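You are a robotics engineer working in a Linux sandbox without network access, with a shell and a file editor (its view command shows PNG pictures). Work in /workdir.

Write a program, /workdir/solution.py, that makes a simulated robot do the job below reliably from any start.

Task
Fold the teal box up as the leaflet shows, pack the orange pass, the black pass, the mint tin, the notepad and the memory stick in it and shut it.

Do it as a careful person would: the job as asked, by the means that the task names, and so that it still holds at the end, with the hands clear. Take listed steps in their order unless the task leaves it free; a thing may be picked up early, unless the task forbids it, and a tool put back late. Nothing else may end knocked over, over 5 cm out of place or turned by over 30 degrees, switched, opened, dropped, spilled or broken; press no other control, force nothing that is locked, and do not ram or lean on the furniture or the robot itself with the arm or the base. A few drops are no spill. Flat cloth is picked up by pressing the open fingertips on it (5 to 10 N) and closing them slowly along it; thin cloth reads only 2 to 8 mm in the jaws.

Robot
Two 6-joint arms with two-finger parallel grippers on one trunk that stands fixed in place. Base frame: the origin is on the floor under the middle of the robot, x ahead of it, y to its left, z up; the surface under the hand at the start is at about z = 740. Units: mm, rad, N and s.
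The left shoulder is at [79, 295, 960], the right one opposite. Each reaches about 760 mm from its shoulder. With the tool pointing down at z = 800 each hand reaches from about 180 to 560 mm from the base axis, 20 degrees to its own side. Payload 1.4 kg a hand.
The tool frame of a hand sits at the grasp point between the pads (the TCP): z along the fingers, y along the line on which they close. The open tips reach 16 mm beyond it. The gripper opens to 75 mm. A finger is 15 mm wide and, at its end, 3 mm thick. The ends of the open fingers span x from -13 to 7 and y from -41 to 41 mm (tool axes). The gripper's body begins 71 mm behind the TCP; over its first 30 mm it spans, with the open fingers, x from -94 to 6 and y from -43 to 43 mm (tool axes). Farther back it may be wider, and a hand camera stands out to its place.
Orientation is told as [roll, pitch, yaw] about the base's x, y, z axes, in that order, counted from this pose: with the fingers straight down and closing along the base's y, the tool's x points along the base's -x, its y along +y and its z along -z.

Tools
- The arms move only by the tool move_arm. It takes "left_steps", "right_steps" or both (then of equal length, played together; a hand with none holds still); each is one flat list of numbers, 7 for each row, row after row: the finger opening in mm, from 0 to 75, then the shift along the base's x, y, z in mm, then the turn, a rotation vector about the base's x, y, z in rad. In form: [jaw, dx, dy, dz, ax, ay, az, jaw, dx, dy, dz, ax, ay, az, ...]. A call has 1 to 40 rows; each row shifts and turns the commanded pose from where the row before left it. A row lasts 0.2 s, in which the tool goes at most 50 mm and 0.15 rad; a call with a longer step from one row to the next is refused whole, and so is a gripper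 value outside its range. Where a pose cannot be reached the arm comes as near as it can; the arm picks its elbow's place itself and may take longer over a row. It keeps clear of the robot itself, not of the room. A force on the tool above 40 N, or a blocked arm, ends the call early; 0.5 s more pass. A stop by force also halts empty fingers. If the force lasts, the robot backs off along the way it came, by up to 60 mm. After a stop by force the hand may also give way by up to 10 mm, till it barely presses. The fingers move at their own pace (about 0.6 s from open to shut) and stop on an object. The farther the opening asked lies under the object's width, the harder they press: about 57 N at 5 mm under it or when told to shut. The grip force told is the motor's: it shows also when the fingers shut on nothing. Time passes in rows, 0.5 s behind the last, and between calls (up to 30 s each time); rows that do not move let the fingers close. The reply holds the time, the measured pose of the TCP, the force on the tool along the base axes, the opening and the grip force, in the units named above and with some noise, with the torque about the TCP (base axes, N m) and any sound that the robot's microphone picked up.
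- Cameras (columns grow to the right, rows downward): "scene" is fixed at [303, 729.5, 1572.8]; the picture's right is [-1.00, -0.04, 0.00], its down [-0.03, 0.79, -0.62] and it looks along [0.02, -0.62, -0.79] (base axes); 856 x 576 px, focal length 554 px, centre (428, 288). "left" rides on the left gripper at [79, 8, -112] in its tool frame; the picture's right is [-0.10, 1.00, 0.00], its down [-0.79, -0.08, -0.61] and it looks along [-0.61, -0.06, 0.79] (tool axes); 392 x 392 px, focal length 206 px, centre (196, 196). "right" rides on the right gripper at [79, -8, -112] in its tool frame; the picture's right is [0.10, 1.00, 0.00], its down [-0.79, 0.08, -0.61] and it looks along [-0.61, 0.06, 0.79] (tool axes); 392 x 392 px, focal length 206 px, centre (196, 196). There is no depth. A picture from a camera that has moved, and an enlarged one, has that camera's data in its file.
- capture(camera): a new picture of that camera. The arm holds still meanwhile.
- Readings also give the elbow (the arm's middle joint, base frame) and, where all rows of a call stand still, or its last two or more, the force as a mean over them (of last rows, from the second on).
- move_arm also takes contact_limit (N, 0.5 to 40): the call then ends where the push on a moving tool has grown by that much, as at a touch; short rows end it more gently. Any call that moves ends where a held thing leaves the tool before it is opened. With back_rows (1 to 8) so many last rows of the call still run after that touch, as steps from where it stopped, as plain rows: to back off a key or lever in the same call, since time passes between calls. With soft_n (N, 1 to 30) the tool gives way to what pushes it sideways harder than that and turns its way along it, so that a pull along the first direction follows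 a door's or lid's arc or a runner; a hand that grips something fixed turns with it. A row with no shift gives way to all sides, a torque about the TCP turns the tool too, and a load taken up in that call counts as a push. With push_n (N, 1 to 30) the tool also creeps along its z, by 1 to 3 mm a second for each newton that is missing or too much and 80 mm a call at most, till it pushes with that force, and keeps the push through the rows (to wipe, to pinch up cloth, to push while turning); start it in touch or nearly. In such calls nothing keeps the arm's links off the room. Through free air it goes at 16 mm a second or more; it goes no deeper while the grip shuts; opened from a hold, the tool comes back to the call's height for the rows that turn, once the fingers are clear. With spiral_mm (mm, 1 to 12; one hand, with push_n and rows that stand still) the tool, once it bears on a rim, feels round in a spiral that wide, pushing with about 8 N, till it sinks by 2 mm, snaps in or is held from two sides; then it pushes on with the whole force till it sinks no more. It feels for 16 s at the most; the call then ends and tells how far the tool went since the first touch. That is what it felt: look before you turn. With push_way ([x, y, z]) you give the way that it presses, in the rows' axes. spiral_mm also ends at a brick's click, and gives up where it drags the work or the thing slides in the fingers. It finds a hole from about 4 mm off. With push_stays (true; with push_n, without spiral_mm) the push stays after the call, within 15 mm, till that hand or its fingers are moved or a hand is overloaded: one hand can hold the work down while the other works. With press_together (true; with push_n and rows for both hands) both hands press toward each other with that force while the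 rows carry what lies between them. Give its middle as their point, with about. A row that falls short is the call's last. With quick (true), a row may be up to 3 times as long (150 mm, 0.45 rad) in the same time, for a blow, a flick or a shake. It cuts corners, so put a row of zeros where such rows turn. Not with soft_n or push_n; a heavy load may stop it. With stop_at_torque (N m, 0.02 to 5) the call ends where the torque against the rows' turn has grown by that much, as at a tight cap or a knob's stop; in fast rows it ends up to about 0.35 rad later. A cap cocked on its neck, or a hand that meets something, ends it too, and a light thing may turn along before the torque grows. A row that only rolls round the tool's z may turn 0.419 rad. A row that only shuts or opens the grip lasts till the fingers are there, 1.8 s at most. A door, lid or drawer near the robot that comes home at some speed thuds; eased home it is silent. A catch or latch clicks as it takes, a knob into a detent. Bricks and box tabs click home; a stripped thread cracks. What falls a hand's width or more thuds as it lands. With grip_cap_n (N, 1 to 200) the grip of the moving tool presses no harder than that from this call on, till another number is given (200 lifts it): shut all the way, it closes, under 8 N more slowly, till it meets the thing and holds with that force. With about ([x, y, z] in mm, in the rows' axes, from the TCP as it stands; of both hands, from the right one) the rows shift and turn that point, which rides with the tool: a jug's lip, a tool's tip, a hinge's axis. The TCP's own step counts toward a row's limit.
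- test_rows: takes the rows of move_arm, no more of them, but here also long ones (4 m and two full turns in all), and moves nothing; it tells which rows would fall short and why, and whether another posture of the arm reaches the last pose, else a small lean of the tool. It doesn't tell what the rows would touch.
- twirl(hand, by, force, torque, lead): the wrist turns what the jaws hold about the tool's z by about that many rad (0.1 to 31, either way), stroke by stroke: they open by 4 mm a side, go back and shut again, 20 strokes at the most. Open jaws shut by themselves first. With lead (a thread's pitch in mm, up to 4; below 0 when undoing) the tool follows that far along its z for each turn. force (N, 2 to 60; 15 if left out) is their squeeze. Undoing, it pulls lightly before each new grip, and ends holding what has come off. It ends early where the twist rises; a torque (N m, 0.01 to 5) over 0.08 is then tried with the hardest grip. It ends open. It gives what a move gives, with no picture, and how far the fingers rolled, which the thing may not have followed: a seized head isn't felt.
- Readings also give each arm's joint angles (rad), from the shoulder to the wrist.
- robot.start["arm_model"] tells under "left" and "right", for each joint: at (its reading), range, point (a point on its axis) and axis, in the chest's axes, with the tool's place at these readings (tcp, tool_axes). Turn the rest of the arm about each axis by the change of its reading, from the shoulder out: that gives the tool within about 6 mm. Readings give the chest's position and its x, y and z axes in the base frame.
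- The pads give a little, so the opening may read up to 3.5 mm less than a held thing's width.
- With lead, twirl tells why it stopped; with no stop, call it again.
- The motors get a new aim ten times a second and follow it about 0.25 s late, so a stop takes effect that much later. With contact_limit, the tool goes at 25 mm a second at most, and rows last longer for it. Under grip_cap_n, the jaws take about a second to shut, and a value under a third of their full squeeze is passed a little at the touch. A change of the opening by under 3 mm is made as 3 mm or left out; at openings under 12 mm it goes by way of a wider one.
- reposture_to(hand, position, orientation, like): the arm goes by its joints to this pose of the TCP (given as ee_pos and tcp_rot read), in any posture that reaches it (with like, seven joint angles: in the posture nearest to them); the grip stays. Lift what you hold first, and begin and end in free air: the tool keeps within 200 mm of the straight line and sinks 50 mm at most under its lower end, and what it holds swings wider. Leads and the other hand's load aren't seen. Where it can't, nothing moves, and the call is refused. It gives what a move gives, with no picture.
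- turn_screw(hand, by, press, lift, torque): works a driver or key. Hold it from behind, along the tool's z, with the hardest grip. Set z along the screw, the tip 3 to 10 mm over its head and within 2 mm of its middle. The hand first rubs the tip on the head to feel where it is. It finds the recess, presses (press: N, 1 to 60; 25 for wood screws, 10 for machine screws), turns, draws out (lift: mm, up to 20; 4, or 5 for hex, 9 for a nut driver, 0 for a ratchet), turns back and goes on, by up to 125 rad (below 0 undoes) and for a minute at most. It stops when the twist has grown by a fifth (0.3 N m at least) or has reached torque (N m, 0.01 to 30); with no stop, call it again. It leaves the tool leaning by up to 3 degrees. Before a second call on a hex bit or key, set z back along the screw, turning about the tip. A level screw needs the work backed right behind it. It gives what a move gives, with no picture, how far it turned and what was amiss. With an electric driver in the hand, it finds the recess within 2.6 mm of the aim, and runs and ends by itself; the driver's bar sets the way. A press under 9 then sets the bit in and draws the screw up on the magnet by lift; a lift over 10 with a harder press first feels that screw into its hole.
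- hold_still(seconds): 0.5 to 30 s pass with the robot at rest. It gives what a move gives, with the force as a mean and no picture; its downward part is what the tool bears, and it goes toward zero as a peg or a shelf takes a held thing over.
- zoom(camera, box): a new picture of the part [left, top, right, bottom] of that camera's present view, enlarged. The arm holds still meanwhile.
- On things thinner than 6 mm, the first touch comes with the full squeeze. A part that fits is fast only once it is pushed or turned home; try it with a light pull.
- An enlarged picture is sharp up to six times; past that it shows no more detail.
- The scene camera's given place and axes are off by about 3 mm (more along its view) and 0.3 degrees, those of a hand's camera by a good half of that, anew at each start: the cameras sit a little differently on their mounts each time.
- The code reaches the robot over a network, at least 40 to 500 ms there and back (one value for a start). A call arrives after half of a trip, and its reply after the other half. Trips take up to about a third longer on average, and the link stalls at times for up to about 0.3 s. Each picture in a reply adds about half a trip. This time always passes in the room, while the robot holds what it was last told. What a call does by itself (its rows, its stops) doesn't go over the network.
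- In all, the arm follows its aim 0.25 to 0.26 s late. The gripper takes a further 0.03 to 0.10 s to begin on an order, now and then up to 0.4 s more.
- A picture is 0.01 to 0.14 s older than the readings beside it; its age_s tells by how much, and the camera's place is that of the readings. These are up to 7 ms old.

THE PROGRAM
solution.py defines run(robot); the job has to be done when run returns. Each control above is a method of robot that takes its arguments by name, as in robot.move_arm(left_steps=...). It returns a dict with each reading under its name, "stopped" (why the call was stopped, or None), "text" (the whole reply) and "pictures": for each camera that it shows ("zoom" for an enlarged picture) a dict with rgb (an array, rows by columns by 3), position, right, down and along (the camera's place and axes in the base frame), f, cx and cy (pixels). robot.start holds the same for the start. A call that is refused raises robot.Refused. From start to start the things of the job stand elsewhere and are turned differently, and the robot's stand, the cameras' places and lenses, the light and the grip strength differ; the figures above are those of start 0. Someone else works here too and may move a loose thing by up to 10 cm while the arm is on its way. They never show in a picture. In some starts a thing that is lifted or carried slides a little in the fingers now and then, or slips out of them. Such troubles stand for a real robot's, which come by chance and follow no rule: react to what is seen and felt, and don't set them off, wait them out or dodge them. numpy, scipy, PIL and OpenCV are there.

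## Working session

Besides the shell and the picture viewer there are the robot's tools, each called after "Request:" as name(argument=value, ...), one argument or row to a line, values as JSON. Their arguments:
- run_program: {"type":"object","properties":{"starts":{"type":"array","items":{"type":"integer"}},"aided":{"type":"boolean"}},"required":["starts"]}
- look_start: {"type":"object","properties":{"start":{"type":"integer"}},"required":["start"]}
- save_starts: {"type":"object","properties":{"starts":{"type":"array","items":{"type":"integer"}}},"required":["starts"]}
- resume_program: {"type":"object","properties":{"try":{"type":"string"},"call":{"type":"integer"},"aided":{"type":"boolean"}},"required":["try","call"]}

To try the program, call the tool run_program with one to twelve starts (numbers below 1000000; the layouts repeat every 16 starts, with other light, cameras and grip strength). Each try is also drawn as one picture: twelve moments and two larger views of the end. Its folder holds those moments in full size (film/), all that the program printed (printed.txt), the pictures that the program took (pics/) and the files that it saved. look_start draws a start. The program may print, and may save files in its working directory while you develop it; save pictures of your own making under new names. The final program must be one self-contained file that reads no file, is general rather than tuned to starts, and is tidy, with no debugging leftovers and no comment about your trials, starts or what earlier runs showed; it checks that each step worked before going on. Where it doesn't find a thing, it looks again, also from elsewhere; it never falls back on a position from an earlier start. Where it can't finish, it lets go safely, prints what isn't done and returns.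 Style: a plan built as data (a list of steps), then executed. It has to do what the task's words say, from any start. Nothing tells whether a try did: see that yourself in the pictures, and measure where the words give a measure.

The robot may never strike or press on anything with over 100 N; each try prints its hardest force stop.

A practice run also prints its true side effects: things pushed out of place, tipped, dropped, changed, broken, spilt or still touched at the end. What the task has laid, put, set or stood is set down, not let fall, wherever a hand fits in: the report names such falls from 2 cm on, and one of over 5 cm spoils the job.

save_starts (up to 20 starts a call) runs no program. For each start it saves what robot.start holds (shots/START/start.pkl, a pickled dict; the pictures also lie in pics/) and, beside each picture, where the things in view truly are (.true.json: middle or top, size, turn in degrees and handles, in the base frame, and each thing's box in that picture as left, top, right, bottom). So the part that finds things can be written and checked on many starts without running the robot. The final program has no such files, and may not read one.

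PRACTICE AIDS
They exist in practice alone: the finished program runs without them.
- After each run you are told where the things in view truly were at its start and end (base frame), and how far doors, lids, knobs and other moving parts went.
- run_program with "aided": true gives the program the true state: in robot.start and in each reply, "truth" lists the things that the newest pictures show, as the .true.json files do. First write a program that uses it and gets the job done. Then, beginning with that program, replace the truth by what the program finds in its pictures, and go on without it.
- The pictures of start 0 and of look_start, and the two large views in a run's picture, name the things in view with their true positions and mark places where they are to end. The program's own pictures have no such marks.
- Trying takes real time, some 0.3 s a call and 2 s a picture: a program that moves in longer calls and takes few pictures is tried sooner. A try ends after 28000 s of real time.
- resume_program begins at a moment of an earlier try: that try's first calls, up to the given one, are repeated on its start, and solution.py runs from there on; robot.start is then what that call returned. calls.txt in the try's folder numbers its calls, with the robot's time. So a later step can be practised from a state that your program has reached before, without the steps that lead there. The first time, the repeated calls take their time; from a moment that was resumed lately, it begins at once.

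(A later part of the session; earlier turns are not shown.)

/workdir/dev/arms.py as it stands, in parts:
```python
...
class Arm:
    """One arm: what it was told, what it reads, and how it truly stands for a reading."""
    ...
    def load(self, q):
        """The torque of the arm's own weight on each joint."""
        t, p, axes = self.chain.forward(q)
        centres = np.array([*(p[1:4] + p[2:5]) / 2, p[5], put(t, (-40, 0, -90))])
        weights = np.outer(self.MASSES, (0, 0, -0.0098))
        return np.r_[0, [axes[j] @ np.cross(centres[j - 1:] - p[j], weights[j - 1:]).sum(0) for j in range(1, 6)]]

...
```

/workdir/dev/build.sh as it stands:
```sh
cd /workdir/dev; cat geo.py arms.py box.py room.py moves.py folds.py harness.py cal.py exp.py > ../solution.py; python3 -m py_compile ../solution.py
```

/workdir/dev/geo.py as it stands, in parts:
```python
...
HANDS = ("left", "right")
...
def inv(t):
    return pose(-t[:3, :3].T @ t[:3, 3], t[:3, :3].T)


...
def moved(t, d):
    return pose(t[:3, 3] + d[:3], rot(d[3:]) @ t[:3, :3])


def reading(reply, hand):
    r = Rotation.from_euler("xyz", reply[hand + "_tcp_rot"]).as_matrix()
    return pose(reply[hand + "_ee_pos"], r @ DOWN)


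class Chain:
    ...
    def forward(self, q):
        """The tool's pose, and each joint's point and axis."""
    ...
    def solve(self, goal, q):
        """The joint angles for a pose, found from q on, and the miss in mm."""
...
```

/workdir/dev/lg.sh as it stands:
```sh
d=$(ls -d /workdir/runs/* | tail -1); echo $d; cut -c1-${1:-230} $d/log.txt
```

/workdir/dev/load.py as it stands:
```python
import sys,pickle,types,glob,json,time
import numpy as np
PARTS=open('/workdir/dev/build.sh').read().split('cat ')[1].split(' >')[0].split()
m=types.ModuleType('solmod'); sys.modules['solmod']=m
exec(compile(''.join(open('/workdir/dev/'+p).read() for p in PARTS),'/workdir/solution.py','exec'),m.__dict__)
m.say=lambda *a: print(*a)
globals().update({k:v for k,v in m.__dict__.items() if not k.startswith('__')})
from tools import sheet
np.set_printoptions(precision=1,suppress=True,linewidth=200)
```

```bash
sh /workdir/dev/lg.sh 300
```

```text
/workdir/runs/018_start0
[41] choose 0.91 right [-90   0  15   0] 0.98 left [-40  40 -90   0   0] 1.00
[41] route 0.22
[50] -90 0 15 down [173.1  -2.6   3.7] [-7.  -1.3  1.4] in [162.8   0.6   3.3] [ 8.1 -2.6  4.7] | [162.9   3.8] [11.6  0.2] -0.0 | [162.9   3.9] [11.3 -0.7] 0.6 | [162.9   5.7] [10.3 -0.9] 2.7
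[57] -90 8 15 down [174.3  -1.9   4. ] [-5.3 -0.7  2.6] in [163.6   0.4   3. ] [11.8 -1.2  1.1] | [163.5   2.8] [10.7  0.8] 1.1 | [163.5   3.2] [10.9 -1.1] 1.4 | [163.3   6.9] [10.6 -1.8] 5.2
[64] -90 8 0 down [173.8  -0.3   3.1] [0.3 0.1 1.1] in [164.1   0.1   1.2] [11.5 -1.3  1.7] | [164.   1.] [10.4  0.4] 1.1 | [163.9   1.5] [9.9 0.1] 1.7 | [163.6   4.6] [5.2 0. ] 5.4
[71] -45 16 15 down [176.4   0.6   2.7] [-6.1 -0.9  2.5] in [167.7   1.2   1.6] [11.3 -0.5  1.4] | [167.8   1.3] [9.2 0.6] 1.0 | [167.1   2.8] [11.4 -0.9] 1.0 | [151.4   4.6] [ 9.1 -0.3] -0.0
[78] 0 12 15 down [177.6  -0.8   5. ] [-2.  -0.5  2. ] in [166.2   0.9   3.6] [11.7 -0.8  6.1] | [166.5   3.8] [9.9 0.4] -0.0 | [166.5   4. ] [11.9 -1. ] 0.2 | [166.1   7.3] [10.7 -1.2] 3.9
[85] 0 20 0 down [176.2   0.1   5.2] [0.4 0.1 0.4] in [168.    0.3   3.4] [11.7  0.7  1.3] | [168.   3.] [9.1 1.1] 0.8 | [168.    3.4] [10.2 -1.2] 1.1 | [167.8   6.7] [ 9.7 -1.7] 4.7
[92] -90 16 0 down [171.1   0.5   3.2] [0.2 0.  0.2] in [163.5   1.1   1.7] [12.7  0.8 -0.4] | [163.5   1.5] [ 9. -1.] 0.9 | [163.5   2.1] [10.3 -0.8] 1.6 | [163.4   4.5] [10.2 -1.4] 4.4
```

```bash
cd /workdir/dev; cat > t.py <<'E'
from load import *
import matplotlib; matplotlib.use('Agg')
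E
python3 -c "import matplotlib" 2>&1; cat > t.py <<'E'
from load import *
np.set_printoptions(precision=2,suppress=True,linewidth=200)
def data(run,start):
    st=pickle.load(open(f'/workdir/shots/{start}/start.pkl','rb'))
    arms={h:Arm(h,st) for h in HANDS}; told={h:arms[h].read for h in HANDS}; out={h:[] for h in HANDS}
    for n,name,kw,r in pickle.load(open(f'/workdir/runs/{run}/calls.pkl','rb')):
        if name!='move_arm': continue
        if 'out of reach' in r['text'] or r['stopped'] or n>40: break
        for h in HANDS:
            if h+'_steps' in kw:
                a=arms[h]; c=a.chain
                rows=np.array(kw[h+'_steps']).reshape(-1,7); seq=[told[h]]
                for row in rows: seq.append(moved(seq[-1],row[1:]))
                told[h]=seq[-1]
                q=np.array(r[h+'_joint angles'])[c.USED]
                t,p,ax=c.forward(q); rest=inv(t)@reading(r,h)
                qt,_=c.solve(told[h]@inv(rest),q); qp,_=c.solve(seq[max(0,len(seq)-3)]@inv(rest),q)
                out[h].append(np.r_[np.degrees(qt-q),np.degrees(qt-qp),a.load(q)])
    return {h:np.array(v) for h,v in out.items()}
D=data('007_start0',0)
for h in HANDS:
    print(h)
    for j in range(6):
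        print(j,' '.join(f"{d[j]:+.2f}({d[6+j]:+.0f},{d[12+j]:.1f})" for d in D[h]))
E
python3 t.py; ls ../runs/00[2-6]*/ | head -40
```

```text
Traceback (most recent call last):
  File "<string>", line 1, in <module>
    import matplotlib
ModuleNotFoundError: No module named 'matplotlib'
left
0 -0.11(+0,0.0) +0.24(+8,0.0) +0.09(+2,0.0) -0.09(+3,0.0) +0.10(+3,0.0) -0.21(-15,0.0) -0.05(-1,0.0) +0.04(+11,0.0) +0.14(+7,0.0) -0.18(-4,0.0) -0.24(-14,0.0)
1 +0.52(+0,5.5) +0.93(+10,7.8) +1.17(+13,11.2) -0.14(-7,8.6) -0.02(-1,7.4) -0.30(-5,3.6) -0.25(-0,3.9) +0.59(+9,6.1) +0.67(+11,8.4) +0.34(+2,9.7) +0.66(+9,5.5)
2 -0.70(+0,4.8) -1.28(-12,5.0) -1.67(-16,5.3) -0.27(+10,5.0) -0.18(+3,4.4) +0.18(+11,4.8) +0.17(+1,4.7) -0.69(-14,4.9) -0.77(-13,4.5) -0.14(-4,5.2) -1.04(-11,4.8)
3 +0.66(+0,0.1) +0.23(-0,0.3) +0.52(-2,0.7) +0.31(-1,0.4) +0.64(+9,-0.1) -0.12(-13,0.7) +0.40(+1,0.6) +0.40(+6,0.6) +0.43(+13,0.0) -0.34(-3,0.5) +0.59(+4,0.1)
4 +0.02(+0,-0.0) +0.25(+0,0.0) +0.04(+2,0.0) -0.40(-1,0.0) +0.19(+10,-0.2) -0.34(-18,0.1) -0.04(-1,0.2) +0.22(+3,0.1) +0.33(+11,-0.3) -0.16(-9,0.0) +0.08(+2,-0.0)
5 -0.39(+0,0.0) +0.27(+2,-0.0) +0.23(+10,-0.0) +0.24(+16,-0.0) +0.45(+3,0.0) -0.27(-14,-0.0) -0.18(-16,0.0) -0.41(-4,0.0) +0.22(+11,0.0) +0.42(+6,0.0) -0.29(-4,0.0)
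right
0 +0.33(-13,0.0) +0.18(+7,0.0) -0.31(+19,0.0) -0.10(-3,0.0) -0.09(-6,0.0) +0.18(+3,0.0) -0.27(-0,0.0) +0.18(+2,0.0) +0.24(-9,0.0) -0.12(-7,0.0) -0.19(-10,0.0)
1 +0.49(+8,5.5) +0.43(+4,6.0) +0.41(+1,4.6) +0.19(+11,8.4) +0.39(+7,10.2) -0.35(-5,6.6) +0.58(+6,9.6) -0.47(-20,4.6) +0.40(+19,8.6) -0.56(-2,8.6) -0.38(-5,5.8)
2 -0.65(-7,4.8) -0.44(-2,4.7) -0.09(+3,4.6) -0.25(-15,4.9) -0.46(-7,5.0) +0.03(+6,4.5) -0.77(-8,4.8) +0.55(+23,5.0) -0.71(-19,3.7) +0.23(-4,4.6) +0.26(+1,4.6)
3 -0.01(-1,0.1) -0.24(-2,0.1) +0.22(-4,0.2) +0.06(+3,0.3) -0.16(-2,0.4) +0.66(+7,0.0) -0.07(-0,0.1) +0.02(-9,0.5) +0.50(+18,-0.6) -0.22(-2,-0.0) +0.40(+4,-0.1)
4 -0.43(+0,-0.0) +0.30(+1,-0.1) +0.24(+10,-0.3) -0.23(-13,0.0) -0.33(-6,0.2) +0.48(+10,-0.2) -0.62(-7,0.1) +0.26(+10,-0.1) -0.05(-1,0.1) -0.42(-3,0.1) +0.21(+6,-0.0)
5 +0.11(-13,0.0) -0.20(-7,0.0) +0.31(+10,0.0) +0.06(+3,0.0) +0.00(+6,-0.0) +0.41(+10,0.0) +0.25(+11,-0.0) +0.25(+11,-0.0) -0.12(-16,-0.0) -0.40(-13,-0.0) -0.38(-4,-0.0)
../runs/002_start2/:
calls.txt
film
film.png
pics
printed.txt
solution.py

../runs/003_start9/:
calls.txt
film
film.png
pics
printed.txt
solution.py

../runs/004_start12/:
calls.txt
film
film.png
log.pkl
pics
printed.txt
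solution.py

../runs/004_start2/:
calls.txt
film
film.png
log.pkl
pics
printed.txt
solution.py

../runs/004_start9/:
calls.txt
film
film.png
log.pkl
pics
```

```bash
cd /workdir; wc -l dev/*.py
```

```text
  262 dev/arms.py
   62 dev/box.py
   49 dev/cal.py
   14 dev/calls.py
   23 dev/exp.py
  107 dev/folds.py
  193 dev/geo.py
   80 dev/harness.py
    9 dev/load.py
   16 dev/mot0.py
  135 dev/moves.py
   13 dev/pics.py
   85 dev/room.py
   24 dev/t.py
   17 dev/tools.py
 1089 total
```

```bash
cd /workdir/dev; cat geo.py arms.py
```

```text
import copy
import itertools

import numpy as np
import cv2
from scipy.optimize import least_squares
from scipy.spatial.distance import cdist
from scipy.spatial.transform import Rotation

HANDS = ("left", "right")
TABLE = 740.0
CARD = 3.0
DOWN = np.diag([-1.0, 1.0, -1.0])


# ---------------------------------------------------------------- geometry

def vec(*a):
    return np.array(a, float)


def unit(a):
    return np.asarray(a, float) / max(np.linalg.norm(a), 1e-9)


def rot(v):
    return cv2.Rodrigues(np.asarray(v, float).reshape(3, 1))[0]


def rotvec(r):
    return Rotation.from_matrix(r).as_rotvec()


def pose(p=(0, 0, 0), r=None):
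    t = np.eye(4)
    t[:3, 3] = p
    if r is not None:
        t[:3, :3] = r
    return t


def inv(t):
    return pose(-t[:3, :3].T @ t[:3, 3], t[:3, :3].T)


def put(t, p):
    return np.asarray(p, float) @ t[:3, :3].T + t[:3, 3]


def turn(point, axis, angle):
    r = rot(np.asarray(axis, float) * angle)
    return pose(point - r @ np.asarray(point, float), r)


def flat_pose(x, y, yaw):
    return pose((x, y, TABLE), rot((0, 0, yaw)))


def yaw_of(t):
    return np.arctan2(t[1, 0], t[0, 0])


def wrap(a):
    return (a + np.pi) % (2 * np.pi) - np.pi


def gap(a, b):
    """The shift and the turn that lead from pose a to pose b."""
    return np.r_[b[:3, 3] - a[:3, 3], rotvec(b[:3, :3] @ a[:3, :3].T)]


def moved(t, d):
    return pose(t[:3, 3] + d[:3], rot(d[3:]) @ t[:3, :3])


def reading(reply, hand):
    r = Rotation.from_euler("xyz", reply[hand + "_tcp_rot"]).as_matrix()
    return pose(reply[hand + "_ee_pos"], r @ DOWN)


class Chain:
    """The six joints of one arm."""

    USED = [0, 1, 3, 4, 5, 6]

    def __init__(self, model):
        self.at = np.array(model["at"])[self.USED]
        self.range = np.array(model["range"])[self.USED]
        self.points = np.array(model["point"])[self.USED] + (0, 0, 960)
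        self.axes = np.array([unit(model["axis"][j]) for j in self.USED])
        u, _, vt = np.linalg.svd(np.array(model["tool_axes"]).T)
        self.tool = pose(np.array(model["tcp"]) + (0, 0, 960), u @ vt)

    def forward(self, q):
        """The tool's pose, and each joint's point and axis."""
        t, points, axes = np.eye(4), [], []
        for p, a, d in zip(self.points, self.axes, q - self.at):
            points.append(put(t, p))
            axes.append(t[:3, :3] @ a)
            t = t @ turn(p, a, d)
        return t @ self.tool, np.array(points), np.array(axes)

    def solve(self, goal, q):
        """The joint angles for a pose, found from q on, and the miss in mm."""
        q = np.array(q, float)
        for _ in range(40):
            t, points, axes = self.forward(q)
            miss = gap(t, goal) * (1, 1, 1, 200, 200, 200)
            if np.linalg.norm(miss) < 0.05:
                break
            jac = np.c_[np.cross(axes, t[:3, 3] - points), 200 * axes].T
            step = np.linalg.solve(jac.T @ jac + 25 * np.eye(6), jac.T @ miss)
            q = np.clip(q + step / max(1, np.abs(step).max() / 0.4), *self.range.T)
        return q, np.linalg.norm(miss)


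# ---------------------------------------------------------------- pictures

class View:
    """A picture with the pose and the lens of its camera."""

    def __init__(self, picture):
        self.rgb = np.asarray(picture["rgb"])[..., :3].astype(np.float32)
        u, _, vt = np.linalg.svd(np.c_[picture["right"], picture["down"], picture["along"]])
        self.pose = pose(picture["position"], u @ vt)
        self.f = picture["f"]
        self.centre = vec(picture["cx"], picture["cy"]) - 0.5
        r, g, b = np.moveaxis(self.rgb, 2, 0)
        self.tint = (g + b) / 2 - r
        r, g, b = np.moveaxis(cv2.GaussianBlur(self.rgb, (0, 0), 0.8), 2, 0)
        self.teal = (np.minimum(g, b) - r > 0.2 * g + 3) & (b > 0.72 * g) & (b < 1.45 * g)

    def project(self, points, camera=None):
        p = put(inv(self.pose if camera is None else camera), points)
        return self.centre + self.f * p[..., :2] / np.maximum(p[..., 2:], 1.0)

    def inside(self, px, margin=1):
        h, w = self.tint.shape
        return (px > margin).all(-1) & (px[..., 0] < w - 1 - margin) & (px[..., 1] < h - 1 - margin)


def sample(image, px):
    px = np.clip(px, -10, 3000).astype(np.float32)
    shape = px.shape[:-1]
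    px = px.reshape(-1, shape[-1] if len(shape) > 1 else 1, 2)
    out = cv2.remap(image.astype(np.float32), px[..., 0], px[..., 1], cv2.INTER_LINEAR)
    return out.reshape(shape + image.shape[2:])


HALF_OUTLINE = [(0, -202), (41.5, -202), (42.5, -205.2), (74.5, -205.2), (75.5, -202), (100.3, -202), (103.5, -145),
                (109.5, -145), (109.5, -147.7), (147.3, -147.7), (157.1, -127.5), (157.1, -88.6), (159.1, -88.6),
                (159.1, 88.6), (157.1, 88.6), (157.1, 127.5), (147.3, 147.7), (109.5, 147.7), (102.3, 151), (112, 153.5),
                (121.5, 159.5), (129, 168.5), (138, 184), (146.2, 199), (146.2, 292.7), (102.3, 309.7),
                (102.3, 317.7), (97.3, 317.7), (85.2, 361.5), (0, 361.5)]
OUTLINE = np.array(HALF_OUTLINE[1:-1] + [(-u, v) for u, v in HALF_OUTLINE[-2:0:-1]])


def outline_marks(spacing=5.0):
    """Points on the flat blank's longer straight edges, with their outward normals."""
    points, normals = [], []
    for a, b in zip(OUTLINE, np.roll(OUTLINE, -1, 0)):
        length = np.linalg.norm(b - a)
        if length > 20:
            t = (b - a) / length
            for s in np.arange(4, length - 3, spacing):
                points.append([*(a + s * t), CARD])
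                normals.append([t[1], -t[0], 0])
    return np.array(points), np.array(normals)


def teal_edges(view, camera, points, normals, reach):
    """Where the teal ends along each normal: indices, pixels and the normals in the picture."""
    px = view.project(points, camera)
    along = view.project(points + np.cross(normals, (0, 0, 1)), camera) - px
    n = along[:, ::-1] * (1, -1) / np.maximum(np.linalg.norm(along, axis=1, keepdims=True), 1e-9)
    n *= np.sign(((view.project(points + normals, camera) - px) * n).sum(1))[:, None]
    steps = np.arange(-reach - 4, reach + 4.01, 0.5)
    lines = px[:, None] + steps[None, :, None] * n[:, None]
    tint, teal = sample(view.tint, lines), sample(view.teal, lines) > 0.5
    light = sample(view.rgb[..., 0], lines)
    seen = view.inside(lines)
    found, where = [], []
    for i in range(len(px)):
        ends = [k for k in np.flatnonzero(teal[i, :-1] & ~teal[i, 1:]) if 8 <= k < len(steps) - 9
                and teal[i, k - 8:k].all() and not teal[i, k + 1:k + 9].any() and seen[i, k - 8:k + 9].all()
                and light[i, k + 6:k + 9].mean() > 1.6 * light[i, k - 8:k - 4].mean() + 8]
        if ends:
            k = min(ends, key=lambda k: abs(steps[k]))
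            high, low = tint[i, k - 8:k - 5].mean(), tint[i, k + 6:k + 9].mean()
            share = np.clip((tint[i, k - 5:k + 6] - low) / max(high - low, 1), 0, 1)
            found.append(i)
            where.append(px[i] + n[i] * (steps[k - 5] - 0.25 + 0.5 * share.sum()))
    return np.array(found, int), np.array(where).reshape(-1, 2), n[found]

# ---------------------------------------------------------------- arms

class Arm:
    """One arm: what it was told, what it reads, and how it truly stands for a reading."""

    MASSES = (1.2, 0.9, 0.45, 0.4, 0.6)
    STIFFNESS = vec(80, 80, 80, 15, 15, 15)
    push = np.zeros(3)
    SAG = np.radians([0, 0.07, 0.04, 0.43, 0.7, 0.05])
    PLAY_LOADED = np.radians([0, 0, 0, 0.12, 0.06, 0.06])
    PLAY_MOVED = np.radians([-0.12, -0.02, -0.02, -0.01, -0.05, -0.04])
    # joint zeros, shift and lean of the shoulder, shift and turn of the camera, more sag in joints 2 to 4
    USUAL = np.r_[np.zeros(10), -0.017, np.zeros(10)]
    SPREAD = np.r_[0.012, 0.015, 0.015, 0.05, 0.035, 0.04, 12, 3, 2.5, 0.003, 0.006, 0.002,
                   1.2, 1.5, 2.0, 0.002, 0.002, 0.002, 0.0004, 0.001, 0.002]

    def __init__(self, hand, start):
        self.hand = hand
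        self.side = 1 if hand == "left" else -1
        self.chain = Chain(start["arm_model"][hand])
        self.errors = self.USUAL.copy()
        self.q = self.chain.at
        self.way = np.zeros(6)
        self.note(start)
        self.told, self.jaw = self.read, 75.0
        self.goal = self.now()
        self.trim = np.zeros(6)

    def note(self, reply):
        q = np.array(reply[self.hand + "_joint angles"])[Chain.USED]
        self.way = np.where(np.abs(q - self.q) > 0.006, np.sign(q - self.q), self.way)
        self.q, self.read = q, reading(reply, self.hand)
        self.force = np.array(reply[self.hand + "_contact_force"])
        self.width = reply[self.hand + "_grip_width"]

    def load(self, q):
        """The torque of the arm's own weight on each joint."""
        t, p, axes = self.chain.forward(q)
        centres = np.array([*(p[1:4] + p[2:5]) / 2, p[5], put(t, (-40, 0, -90))])
        weights = np.outer(self.MASSES, (0, 0, -0.0098))
        return np.r_[0, [axes[j] @ np.cross(centres[j - 1:] - p[j], weights[j - 1:]).sum(0) for j in range(1, 6)]]

    def effort(self, q, push):
        """The torque that each joint needs for a push of the fingertips."""
        t, p, axes = self.chain.forward(q)
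        return np.cross(axes, put(t, (0, 0, 16)) - p) @ push / 1000

    def bent(self, q, load, way, errors):
        """The tool's true pose at these joint readings."""
        q = q + errors[:6] + (self.SAG + np.r_[0, errors[18:21], 0, 0]) * load
        q = q + self.PLAY_LOADED * np.tanh(load / 0.05) + self.PLAY_MOVED * way
        foot = self.chain.points[0]
        return pose(foot + errors[6:9], rot(errors[9:12])) @ pose(-foot) @ self.chain.forward(q)[0]

    def stance(self):
        """All that is needed to tell the present true pose under any errors."""
        return self.q, self.load(self.q) - self.effort(self.q, self.push), self.way, inv(self.chain.forward(self.q)[0]) @ self.read

    def now(self):
        q, load, way, rest = self.stance()
        return self.bent(q, load, way, self.errors) @ rest

    def camera(self, stance, mount, errors):
        q, load, way, rest = stance
        return self.bent(q, load, way, errors) @ rest @ pose(errors[12:15], rot(errors[15:18])) @ mount

    def order(self, goal, q, push):
        """The pose to command for a true pose and a push, the joint angles there, and the miss."""
        told = self.chain.forward(q)[0]
        for _ in range(3):
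            told = moved(told, gap(self.bent(q, self.load(q) - self.effort(q, push), 0, self.errors), goal))
            q, miss = self.chain.solve(told, q)
            if miss > 10:
                break
        if miss < 1:
            told = self.chain.forward(q + self.effort(q, push) / self.STIFFNESS)[0]
        return told, q, miss

    def reach(self, goal):
        """How far inside its joint ranges the arm is at a true pose; below 0 where it can't get there."""
        q = vec(self.side * -np.arctan2(goal[1, 3] - 300 * self.side, goal[0, 3] - 60), 0.4, 1.8, 0.6, 1.57, 0)
        q, miss = self.chain.solve(goal, q)
        low, high = self.chain.range.T
        return min((q - low).min(), (high - q).min(), q[2] - 0.6) if miss < 1 else -miss / 100


def between(a, b, mm, rad, least=1):
    """Evenly spaced poses after a, up to b."""
    d = gap(a, b)
    n = int(max(1, np.ceil(least), np.ceil(np.linalg.norm(d[:3]) / mm), np.ceil(np.linalg.norm(d[3:]) / rad)))
    return [moved(a, d * (k + 1) / n) for k in range(n)]


class Body:
    """Moves both arms through true poses and takes pictures."""

    def __init__(self, robot):
        self.robot = robot
        self.arm = {hand: Arm(hand, robot.start) for hand in HANDS}
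        self.reply = robot.start
        self.heard = ""
        self.scene = np.eye(4)

    def move(self, paths, jaws=None, mm=40.0, rad=0.13, **options):
        """Takes each hand through its list of poses. Returns why it was stopped, or None."""
        plans = {}
        for hand, path in paths.items():
            arm = self.arm[hand]
            arm.jaw = float((jaws or {}).get(hand, arm.jaw))
            goals = [(arm.goal, arm.push)]
            for point in path:
                goal, push = point if isinstance(point, tuple) else (point, np.zeros(3))
                last, before = goals[-1]
                steps = between(last, goal, mm, rad, np.linalg.norm(push - before) / 4)
                goals += [(step, before + (push - before) * (k + 1) / len(steps)) for k, step in enumerate(steps)]
            q, told, plans[hand] = arm.q, arm.told, []
            for goal, push in goals[1:]:
                order, q, _ = arm.order(moved(goal, arm.trim), q, push)
                plans[hand] += [(step, goal, push) for step in between(told, order, 48, 0.148)]
                told = order
        count = max(map(len, plans.values()))
        for first in range(0, count, 40):
            chunks, rows = {}, {}
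            for hand, plan in plans.items():
                arm = self.arm[hand]
                chunks[hand] = (plan + plan[-1:] * count)[first:min(first + 40, count)]
                told = [arm.told] + [step for step, *_ in chunks[hand]]
                rows[hand + "_steps"] = [round(float(x), 5) for a, b in zip(told, told[1:]) for x in (arm.jaw, *gap(a, b))]
            self.take(self.robot.move_arm(**rows, **options))
            for hand, chunk in chunks.items():
                arm = self.arm[hand]
                if self.reply["stopped"]:
                    steps = [arm.told] + [step for step, *_ in chunk]
                    line = [p for a, b in zip(steps, steps[1:]) for p in between(a, b, 0.5, 0.004)]
                    arm.told = min(line, key=lambda p: np.linalg.norm(gap(p, arm.read) * (1, 1, 1, 100, 100, 100)))
                    arm.goal = moved(arm.now(), gap(arm.read, arm.told))
                    arm.trim, arm.push = np.zeros(6), np.zeros(3)
                elif hand + " hand out of reach" in self.reply["text"]:
                    arm.told, arm.goal, arm.trim, arm.push = arm.read, arm.now(), np.zeros(6), np.zeros(3)
                else:
                    arm.told, arm.goal, arm.push = chunk[-1]
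            if self.reply["stopped"] or "out of reach" in self.reply["text"]:
                say("STOP", self.reply["stopped"], [l[:5]+l[l.find("can:")+4:] for l in self.reply["text"].split("\n") if "out of reach" in l])
                return self.reply["stopped"] or "out of reach"
        return None

    def take(self, reply):
        self.reply = reply
        self.heard += " ".join(line for line in reply["text"].split("\n") if "sound" in line or "heard" in line)
        for arm in self.arm.values():
            arm.note(reply)

    def go(self, hand, *path, jaw=None, **options):
        return self.move({hand: path}, None if jaw is None else {hand: jaw}, **options)

    def settle(self, hand, within=0.8, tries=3):
        """Takes out what the joints' friction left between the hand and its goal."""
        arm = self.arm[hand]
        for _ in range(tries):
            miss = gap(arm.now(), arm.goal)[:3]
            if np.linalg.norm(miss) < within:
                break
            arm.trim[:3] = np.clip(arm.trim[:3] + 0.8 * miss, -5, 5)
            self.go(hand, arm.goal)

    def look(self, camera, box=None):
        """A picture with its camera's true pose."""
        reply = self.robot.capture(camera=camera) if box is None else self.robot.zoom(camera=camera, box=box)
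        view = View(reply["pictures"][camera if box is None else "zoom"])
        if camera == "scene":
            view.pose = view.pose @ self.scene
        else:
            arm = self.arm[camera]
            view.stance, view.mount = arm.stance(), inv(arm.read) @ view.pose
            view.pose = arm.camera(view.stance, view.mount, arm.errors)
        return view


def tool(yaw, lean=0.0, toward=0.0):
    """The tool turned by yaw from straight down, its fingers then swung by lean toward a compass direction (degrees)."""
    yaw, lean, toward = np.radians([yaw, lean, toward])
    return rot(lean * vec(np.sin(toward), -np.cos(toward), 0)) @ rot((0, 0, yaw)) @ DOWN


def at(point, r, tip=(0, 0, 16)):
    """The tool's pose that puts a point of the tool at a point of the room."""
    return pose(np.asarray(point, float) - r @ np.asarray(tip, float), r)


def raised(t, dz):
    return pose((0, 0, dz)) @ t


# ---------------------------------------------------------------- finding the blank, and the robot's own errors

def find_blank(view):
    """The flat blank's pose from a picture of the whole table, and the share of it that was seen."""
    cell = 5.0
    x, y = np.meshgrid(np.arange(-150, 1150, cell), np.arange(-900, 900, cell))
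    px = view.project(np.dstack([x, y, np.full_like(x, TABLE + CARD)]))
    teal = sample(view.teal, px) * view.inside(px)
    best = (-np.inf, None)
    for yaw in np.radians(np.arange(0, 360, 3)):
        shape = np.zeros((171, 171), np.uint8)
        corners = OUTLINE @ rot((0, 0, yaw))[:2, :2].T / cell + 85
        cv2.fillPoly(shape, [np.round(corners * 16).astype(np.int32)], 1, shift=4)
        pattern = 2.5 * shape - 1.5 * cv2.dilate(shape, np.ones((9, 9), np.uint8))
        _, score, _, (i, j) = cv2.minMaxLoc(cv2.matchTemplate(teal.astype(np.float32), pattern.astype(np.float32), cv2.TM_CCORR))
        best = max(best, (score / shape.sum(), (x[0, i + 85], y[j + 85, 0], yaw)), key=lambda b: b[0])
    place = np.array(best[1])
    marks, normals = outline_marks()
    for reach in (8, 4, 3):
        frame = flat_pose(*place)
        i, px, n = teal_edges(view, view.pose, put(frame, marks), normals @ frame[:3, :3].T, reach)
        if len(i) > 20:
            place = least_squares(lambda p: ((view.project(put(flat_pose(*p), marks[i])) - px) * n).sum(1),
                                  place, loss="cauchy", x_scale=(1, 1, 0.005)).x
    return flat_pose(*place), best[0]


def match_outline(view, frame):
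    """The blank's edges in a picture whose camera may be some degrees off: marks, pixels and normals."""
    marks, normals = outline_marks()
    points, ways = put(frame, marks), normals @ frame[:3, :3].T
    inner, outer = view.project(points - 7 * ways), view.project(points + 7 * ways)
    shifts = np.stack(np.meshgrid(*[np.arange(-36, 37, 3)] * 2), -1).reshape(-1, 1, 2)
    best = (-1, None)
    for roll in np.radians(np.arange(-6, 7, 2)):
        r = rot((0, 0, roll))[:2, :2]
        a, b = [(p - view.centre) @ r.T + view.centre + shifts for p in (inner, outer)]
        hits = (sample(view.teal, a) * (1 - sample(view.teal, b)) * view.inside(a) * view.inside(b)).sum(1)
        k = hits.argmax()
        best = max(best, (hits[k], vec(shifts[k, 0, 1] / view.f, -shifts[k, 0, 0] / view.f, -roll)), key=lambda b: b[0])
    spread = vec(10, 10, 10, 0.06, 0.06, 0.06)
    x = np.r_[0, 0, 0, best[1]]
    camera = lambda x: view.pose @ pose(x[:3], rot(x[3:]))
    for reach, noise in ((12, 3), (8, 1.5), (4, 0.6), (3, 0.4)):
        i, px, n = teal_edges(view, camera(x), points, ways, reach)
        if len(i) < 40:
            return None
        off = lambda x: ((view.project(points[i], camera(x)) - px) * n).sum(1)
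        x = least_squares(lambda x: np.r_[off(x) / noise, x / spread], x, loss="cauchy", x_scale=spread).x
    good = np.abs(off(x)) < 1.2
    return (marks[i][good], px[good], n[good]) if good.mean() > 0.8 else None


def fit_arm(arm, shots, frame):
    """Sets the arm's errors to those that best explain its camera's pictures. Returns each picture's misfit (px)."""
    def offsets(x):
        errors = Arm.USUAL + x[:-1] * Arm.SPREAD
        return [((view.project(put(frame, marks[::2]), arm.camera(view.stance, view.mount, errors)) - px[::2]) * n[::2]).sum(1)
                + 0.4 * x[-1] - 0.4 for view, (marks, px, n) in shots]

    def misfit(x):
        return np.r_[np.concatenate([off / np.sqrt(1.5 ** 2 + np.mean(off ** 2)) for off in offsets(x)]), x]

    x = least_squares(lambda x: np.r_[np.concatenate(offsets(x)) / 10, x], np.zeros(len(Arm.USUAL) + 1), max_nfev=6).x
    x = least_squares(misfit, x, max_nfev=20).x
    arm.errors = Arm.USUAL + x[:-1] * Arm.SPREAD
    arm.goal = moved(arm.now(), gap(arm.read, arm.told))
    return np.array([np.sqrt(np.mean(off ** 2)) for off in offsets(x)])
```

```bash
cd /workdir/dev; cat box.py room.py
```

```text
# ---------------------------------------------------------------- the box

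def _mirrored(half):
    return half + [(x, -y) for x, y in half[::-1]]


_SIDE = _mirrored([(0, 88.3), (52.5, 88.3)])
_EAR = [(0, 23.8), (59.4, 23.8), (59.4, -14), (39.2, -23.8), (0, -23.8)]
_WING = [(0, 80), (10, 77.7), (19.5, 71.7), (27, 62.7), (36, 47.2), (44.2, 32.2), (44.2, -61.5), (0, -78.5)]
_flip = lambda outline: [(x, -y) for x, y in outline[::-1]]
# Each panel: its parent, the middle of its crease and its heading in the parent's axes, and its outline in its own
# axes (x away from the crease, z toward the inside of the box).
PANELS = {
    "floor": (None, (0, 0), 0, _mirrored([(-106.6, 91.6), (106.6, 91.6)])),
    "left side": ("floor", (-106.6, 0), 180, _SIDE),
    "right side": ("floor", (106.6, 0), 0, _SIDE),
    "left front ear": ("left side", (26.7, 88.3), 90, _EAR),
    "right front ear": ("right side", (26.7, -88.3), -90, _flip(_EAR)),
    "left back ear": ("left side", (26.7, -88.3), -90, _flip(_EAR)),
    "right back ear": ("right side", (26.7, 88.3), 90, _EAR),
    "front wall": ("floor", (0, -91.6), -90, _mirrored([(0, 104), (53.4, 104)])),
    "wall top": ("front wall", (53.4, 0), 0, _mirrored([(0, 103.5), (6.7, 103.5)])),
    "inner wall": ("wall top", (6.7, 0), 0, _mirrored([(0, 103.5), (50.3, 100.3)])),
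    "back wall": ("floor", (0, 91.7), 90, _mirrored([(0, 104), (52.8, 104)])),
    "lid": ("back wall", (52.8, 0), 0, _mirrored([(0, 102), (173.2, 102)])),
    "left lid wing": ("lid", (86.7, 102), 90, _WING),
    "right lid wing": ("lid", (86.7, -102), -90, _flip(_WING)),
    "lid flap": ("lid", (173.2, 0), 0, _mirrored([(0, 97.3), (43.8, 85.2)])),
}
NAMES = list(PANELS)
BOUNDS = np.array([[[*np.min(p[3], 0), -CARD / 2], [*np.max(p[3], 0), CARD / 2]] for p in PANELS.values()])
LENGTH = dict(zip(NAMES, BOUNDS[:, 1, 0]))
CREASE_MOMENT = 0.95


class Box:
    """Where the box stands, and how far each crease is folded (degrees)."""

    def __init__(self, frame, angles=None):
        self.frame = frame
        self.angles = dict.fromkeys(NAMES, 0.0) | (angles or {})
        self.creases, self.poses = {}, {}
        for name, (parent, (x, y), heading, _) in PANELS.items():
            base = self.poses[parent] if parent else frame @ pose((0, 0, CARD / 2))
            self.creases[name] = base @ pose((x, y, 0), rot((0, 0, np.radians(heading))))
            self.poses[name] = self.creases[name] @ pose(r=rot((0, -np.radians(self.angles[name]), 0)))

    def folded(self, angles):
        return Box(self.frame, self.angles | angles)

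    def distances(self, points):
        """From each point to each panel."""
        poses = np.array(list(self.poses.values()))
        local = np.einsum("...pj,pjk->...pk", points[..., None, :] - poses[:, :3, 3], poses[:, :3, :3])
        return np.linalg.norm(local - np.clip(local, BOUNDS[:, 0], BOUNDS[:, 1]), axis=-1)


def resistance(name):
    """The moment (N mm) under which a panel's crease gives."""
    low, high = BOUNDS[NAMES.index(name), :, 1]
    return CREASE_MOMENT * (high - low)

# ---------------------------------------------------------------- keeping clear

FINGER_BALLS = np.array([(x, z, r) for z, r, xs in ((13, 2.5, (-3, 3)), (3, 3, (-11, -4, 3)), (-10, 5, (-23, -10, 2)),
                         (-25, 8, (-36, -18, 0)), (-42, 11, (-55, -30, -4)), (-55, 14, (-88, -62, -35, -7))) for x in xs])
HAND_BALLS = np.array([(x, y, -75, 16) for x in (-88, -60, -32, -4) for y in (-34, 0, 34)]
                      + [(-44.5, 0, z, 32) for z in (-105, -140, -175)] + [(-85, 0, -100, 14)]
                      + [(x, 0, -125, 9) for x in (0, 25, 50)] + [(84, 0, -122, 24)])
FINGERS = 2 * len(FINGER_BALLS)
RADII = np.r_[FINGER_BALLS[:, 2], FINGER_BALLS[:, 2], HAND_BALLS[:, 3], 38, 42, [36] * 5, 48]
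# The closed fingers' edges: x and half thickness at each z of the tool.
_Z = np.arange(16, -56, -2.0)
FINGER_EDGES = np.array([(x, side * np.interp(-z, (-16, 0, 15, 40, 55), (3, 6, 12, 22, 30)), z) for z in _Z for side in (-1, 1)
                         for x in (6.5, -np.interp(-z, (-16, 0, 20, 40, 55), (6, 18, 38, 60, 100)))])


def posture(arm, poses):
    """For true poses: the joint angles, how far they lie inside their ranges, and the elbow, wrist joint and wrist."""
    r = poses[..., :3, :3]
    wrist = poses[..., :3, 3] - r @ vec(44.1, 0, 166.3)
    d = wrist - vec(60, 300 * arm.side, 960) - arm.errors[6:9]
    bearing = np.arctan2(d[..., 1], d[..., 0])
    out = np.stack([np.cos(bearing), np.sin(bearing), 0 * bearing], -1)
    across = (np.cross((0, 0, 1), out)[..., None, :] @ r)[..., 0, :]
    pitch = np.arctan2((out * r[..., 2]).sum(-1), r[..., 2, 2]) % (2 * np.pi)
    x, z = np.hypot(d[..., 0], d[..., 1]) - 20 - 74 * np.sin(pitch), d[..., 2] - 74 * np.cos(pitch)
    fold = (x ** 2 + z ** 2 - 264 ** 2 - 252.2 ** 2) / (2 * 264 * 252.2)
    bend = np.arccos(np.clip(fold, -1, 1))
    upper = np.arctan2(x, z) - np.arctan2(252.2 * np.sin(bend), 264 + 252.2 * np.cos(bend))
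    q = np.stack([-arm.side * bearing, upper, bend + 0.24, pitch - upper - bend - 0.24,
                  np.pi / 2 + arm.side * np.arcsin(across[..., 2]), -arm.side * np.arctan2(across[..., 0], across[..., 1])], -1)
    low, high = arm.chain.range.T
    inside = np.minimum(q - arm.errors[:6] - low, high - q + arm.errors[:6]).min(-1)
    inside = np.minimum(inside, np.where(fold < 1, bend - 0.45, 0.55 - fold))
    along = lambda angle: out * np.sin(angle)[..., None] + vec(0, 0, 1) * np.cos(angle)[..., None]
    joint = wrist - 74 * along(pitch)
    return q, inside, (joint - 252.2 * along(upper + bend), joint, wrist, along(pitch + np.pi / 2))


def balls(arm, poses, jaw):
    """The middles of balls that fill the hand and the forearm, and how far the joints lie inside their ranges."""
    x, z, r = FINGER_BALLS.T
    local = np.r_[np.c_[x, jaw / 2 + r, z], np.c_[x, -jaw / 2 - r, z], HAND_BALLS[:, :3]]
    hand = poses[..., None, :3, 3] + local @ np.swapaxes(poses[..., :3, :3], -1, -2)
    _, inside, (elbow, joint, wrist, normal) = posture(arm, poses)
    links = [wrist - 45 * normal] + [joint + (elbow - joint) * k / 6 for k in range(7)]
    return np.concatenate([hand, np.stack(links, -2)], -2), inside


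def apart(a, b):
    """The least gap between two sets of balls."""
    a, b = a.reshape(-1, len(RADII), 3), b.reshape(-1, len(RADII), 3)
    d = cdist(a.reshape(-1, 3), b.reshape(-1, 3)).reshape(len(a), len(RADII), len(b), len(RADII))
    return (d - RADII[:, None, None] - RADII).min()


class Room:
    """What the hands have to keep clear of. A score of 1 is ample room; below 0 they touch."""

    def __init__(self, box):
        self.box = box
        self.far = np.inf
        self.things = {}

    def score(self, centres, inside, box=None, touched=(), low=False):
        """For each pose of a hand; touched names what its fingers are meant to meet."""
        x, y, z = np.moveaxis(centres, -1, 0)
        stand = np.hypot(np.maximum(x - 140, 0), np.maximum(np.abs(z - 880) - 30, 0))
        shoulder = np.hypot(np.hypot(x - 60, np.abs(y) - 300), np.maximum(np.abs(z - 950) - 50, 0)) - 55
        gaps = (box or self.box).distances(centres) - RADII[:, None]
        for name in touched:
            if name in NAMES:
                gaps[..., :FINGERS, NAMES.index(name)] = np.inf
        table = z - TABLE - RADII
        if low:
            table[..., :FINGERS][..., RADII[:FINGERS] < 6] = np.inf
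        small = np.where(RADII < 10, 6.0, 14.0)
        terms = [(np.minimum(stand, shoulder) - RADII) / 45, gaps.min(-1) / small, table / small,
                 (self.far + 0.3 * (z - TABLE) - x - RADII) / 25]
        for name, (centre, radius) in self.things.items():
            if name not in touched:
                flat = np.maximum(np.hypot(x - centre[0], y - centre[1]) - radius, 0)
                terms.append((np.hypot(flat, np.maximum(z - TABLE - 20, 0)) - RADII) / small)
        self.terms = [float(inside.min() / 0.3)] + [float(t.min()) for t in terms]
        return np.minimum(np.min(terms, (0, -1)), inside / 0.3)
```

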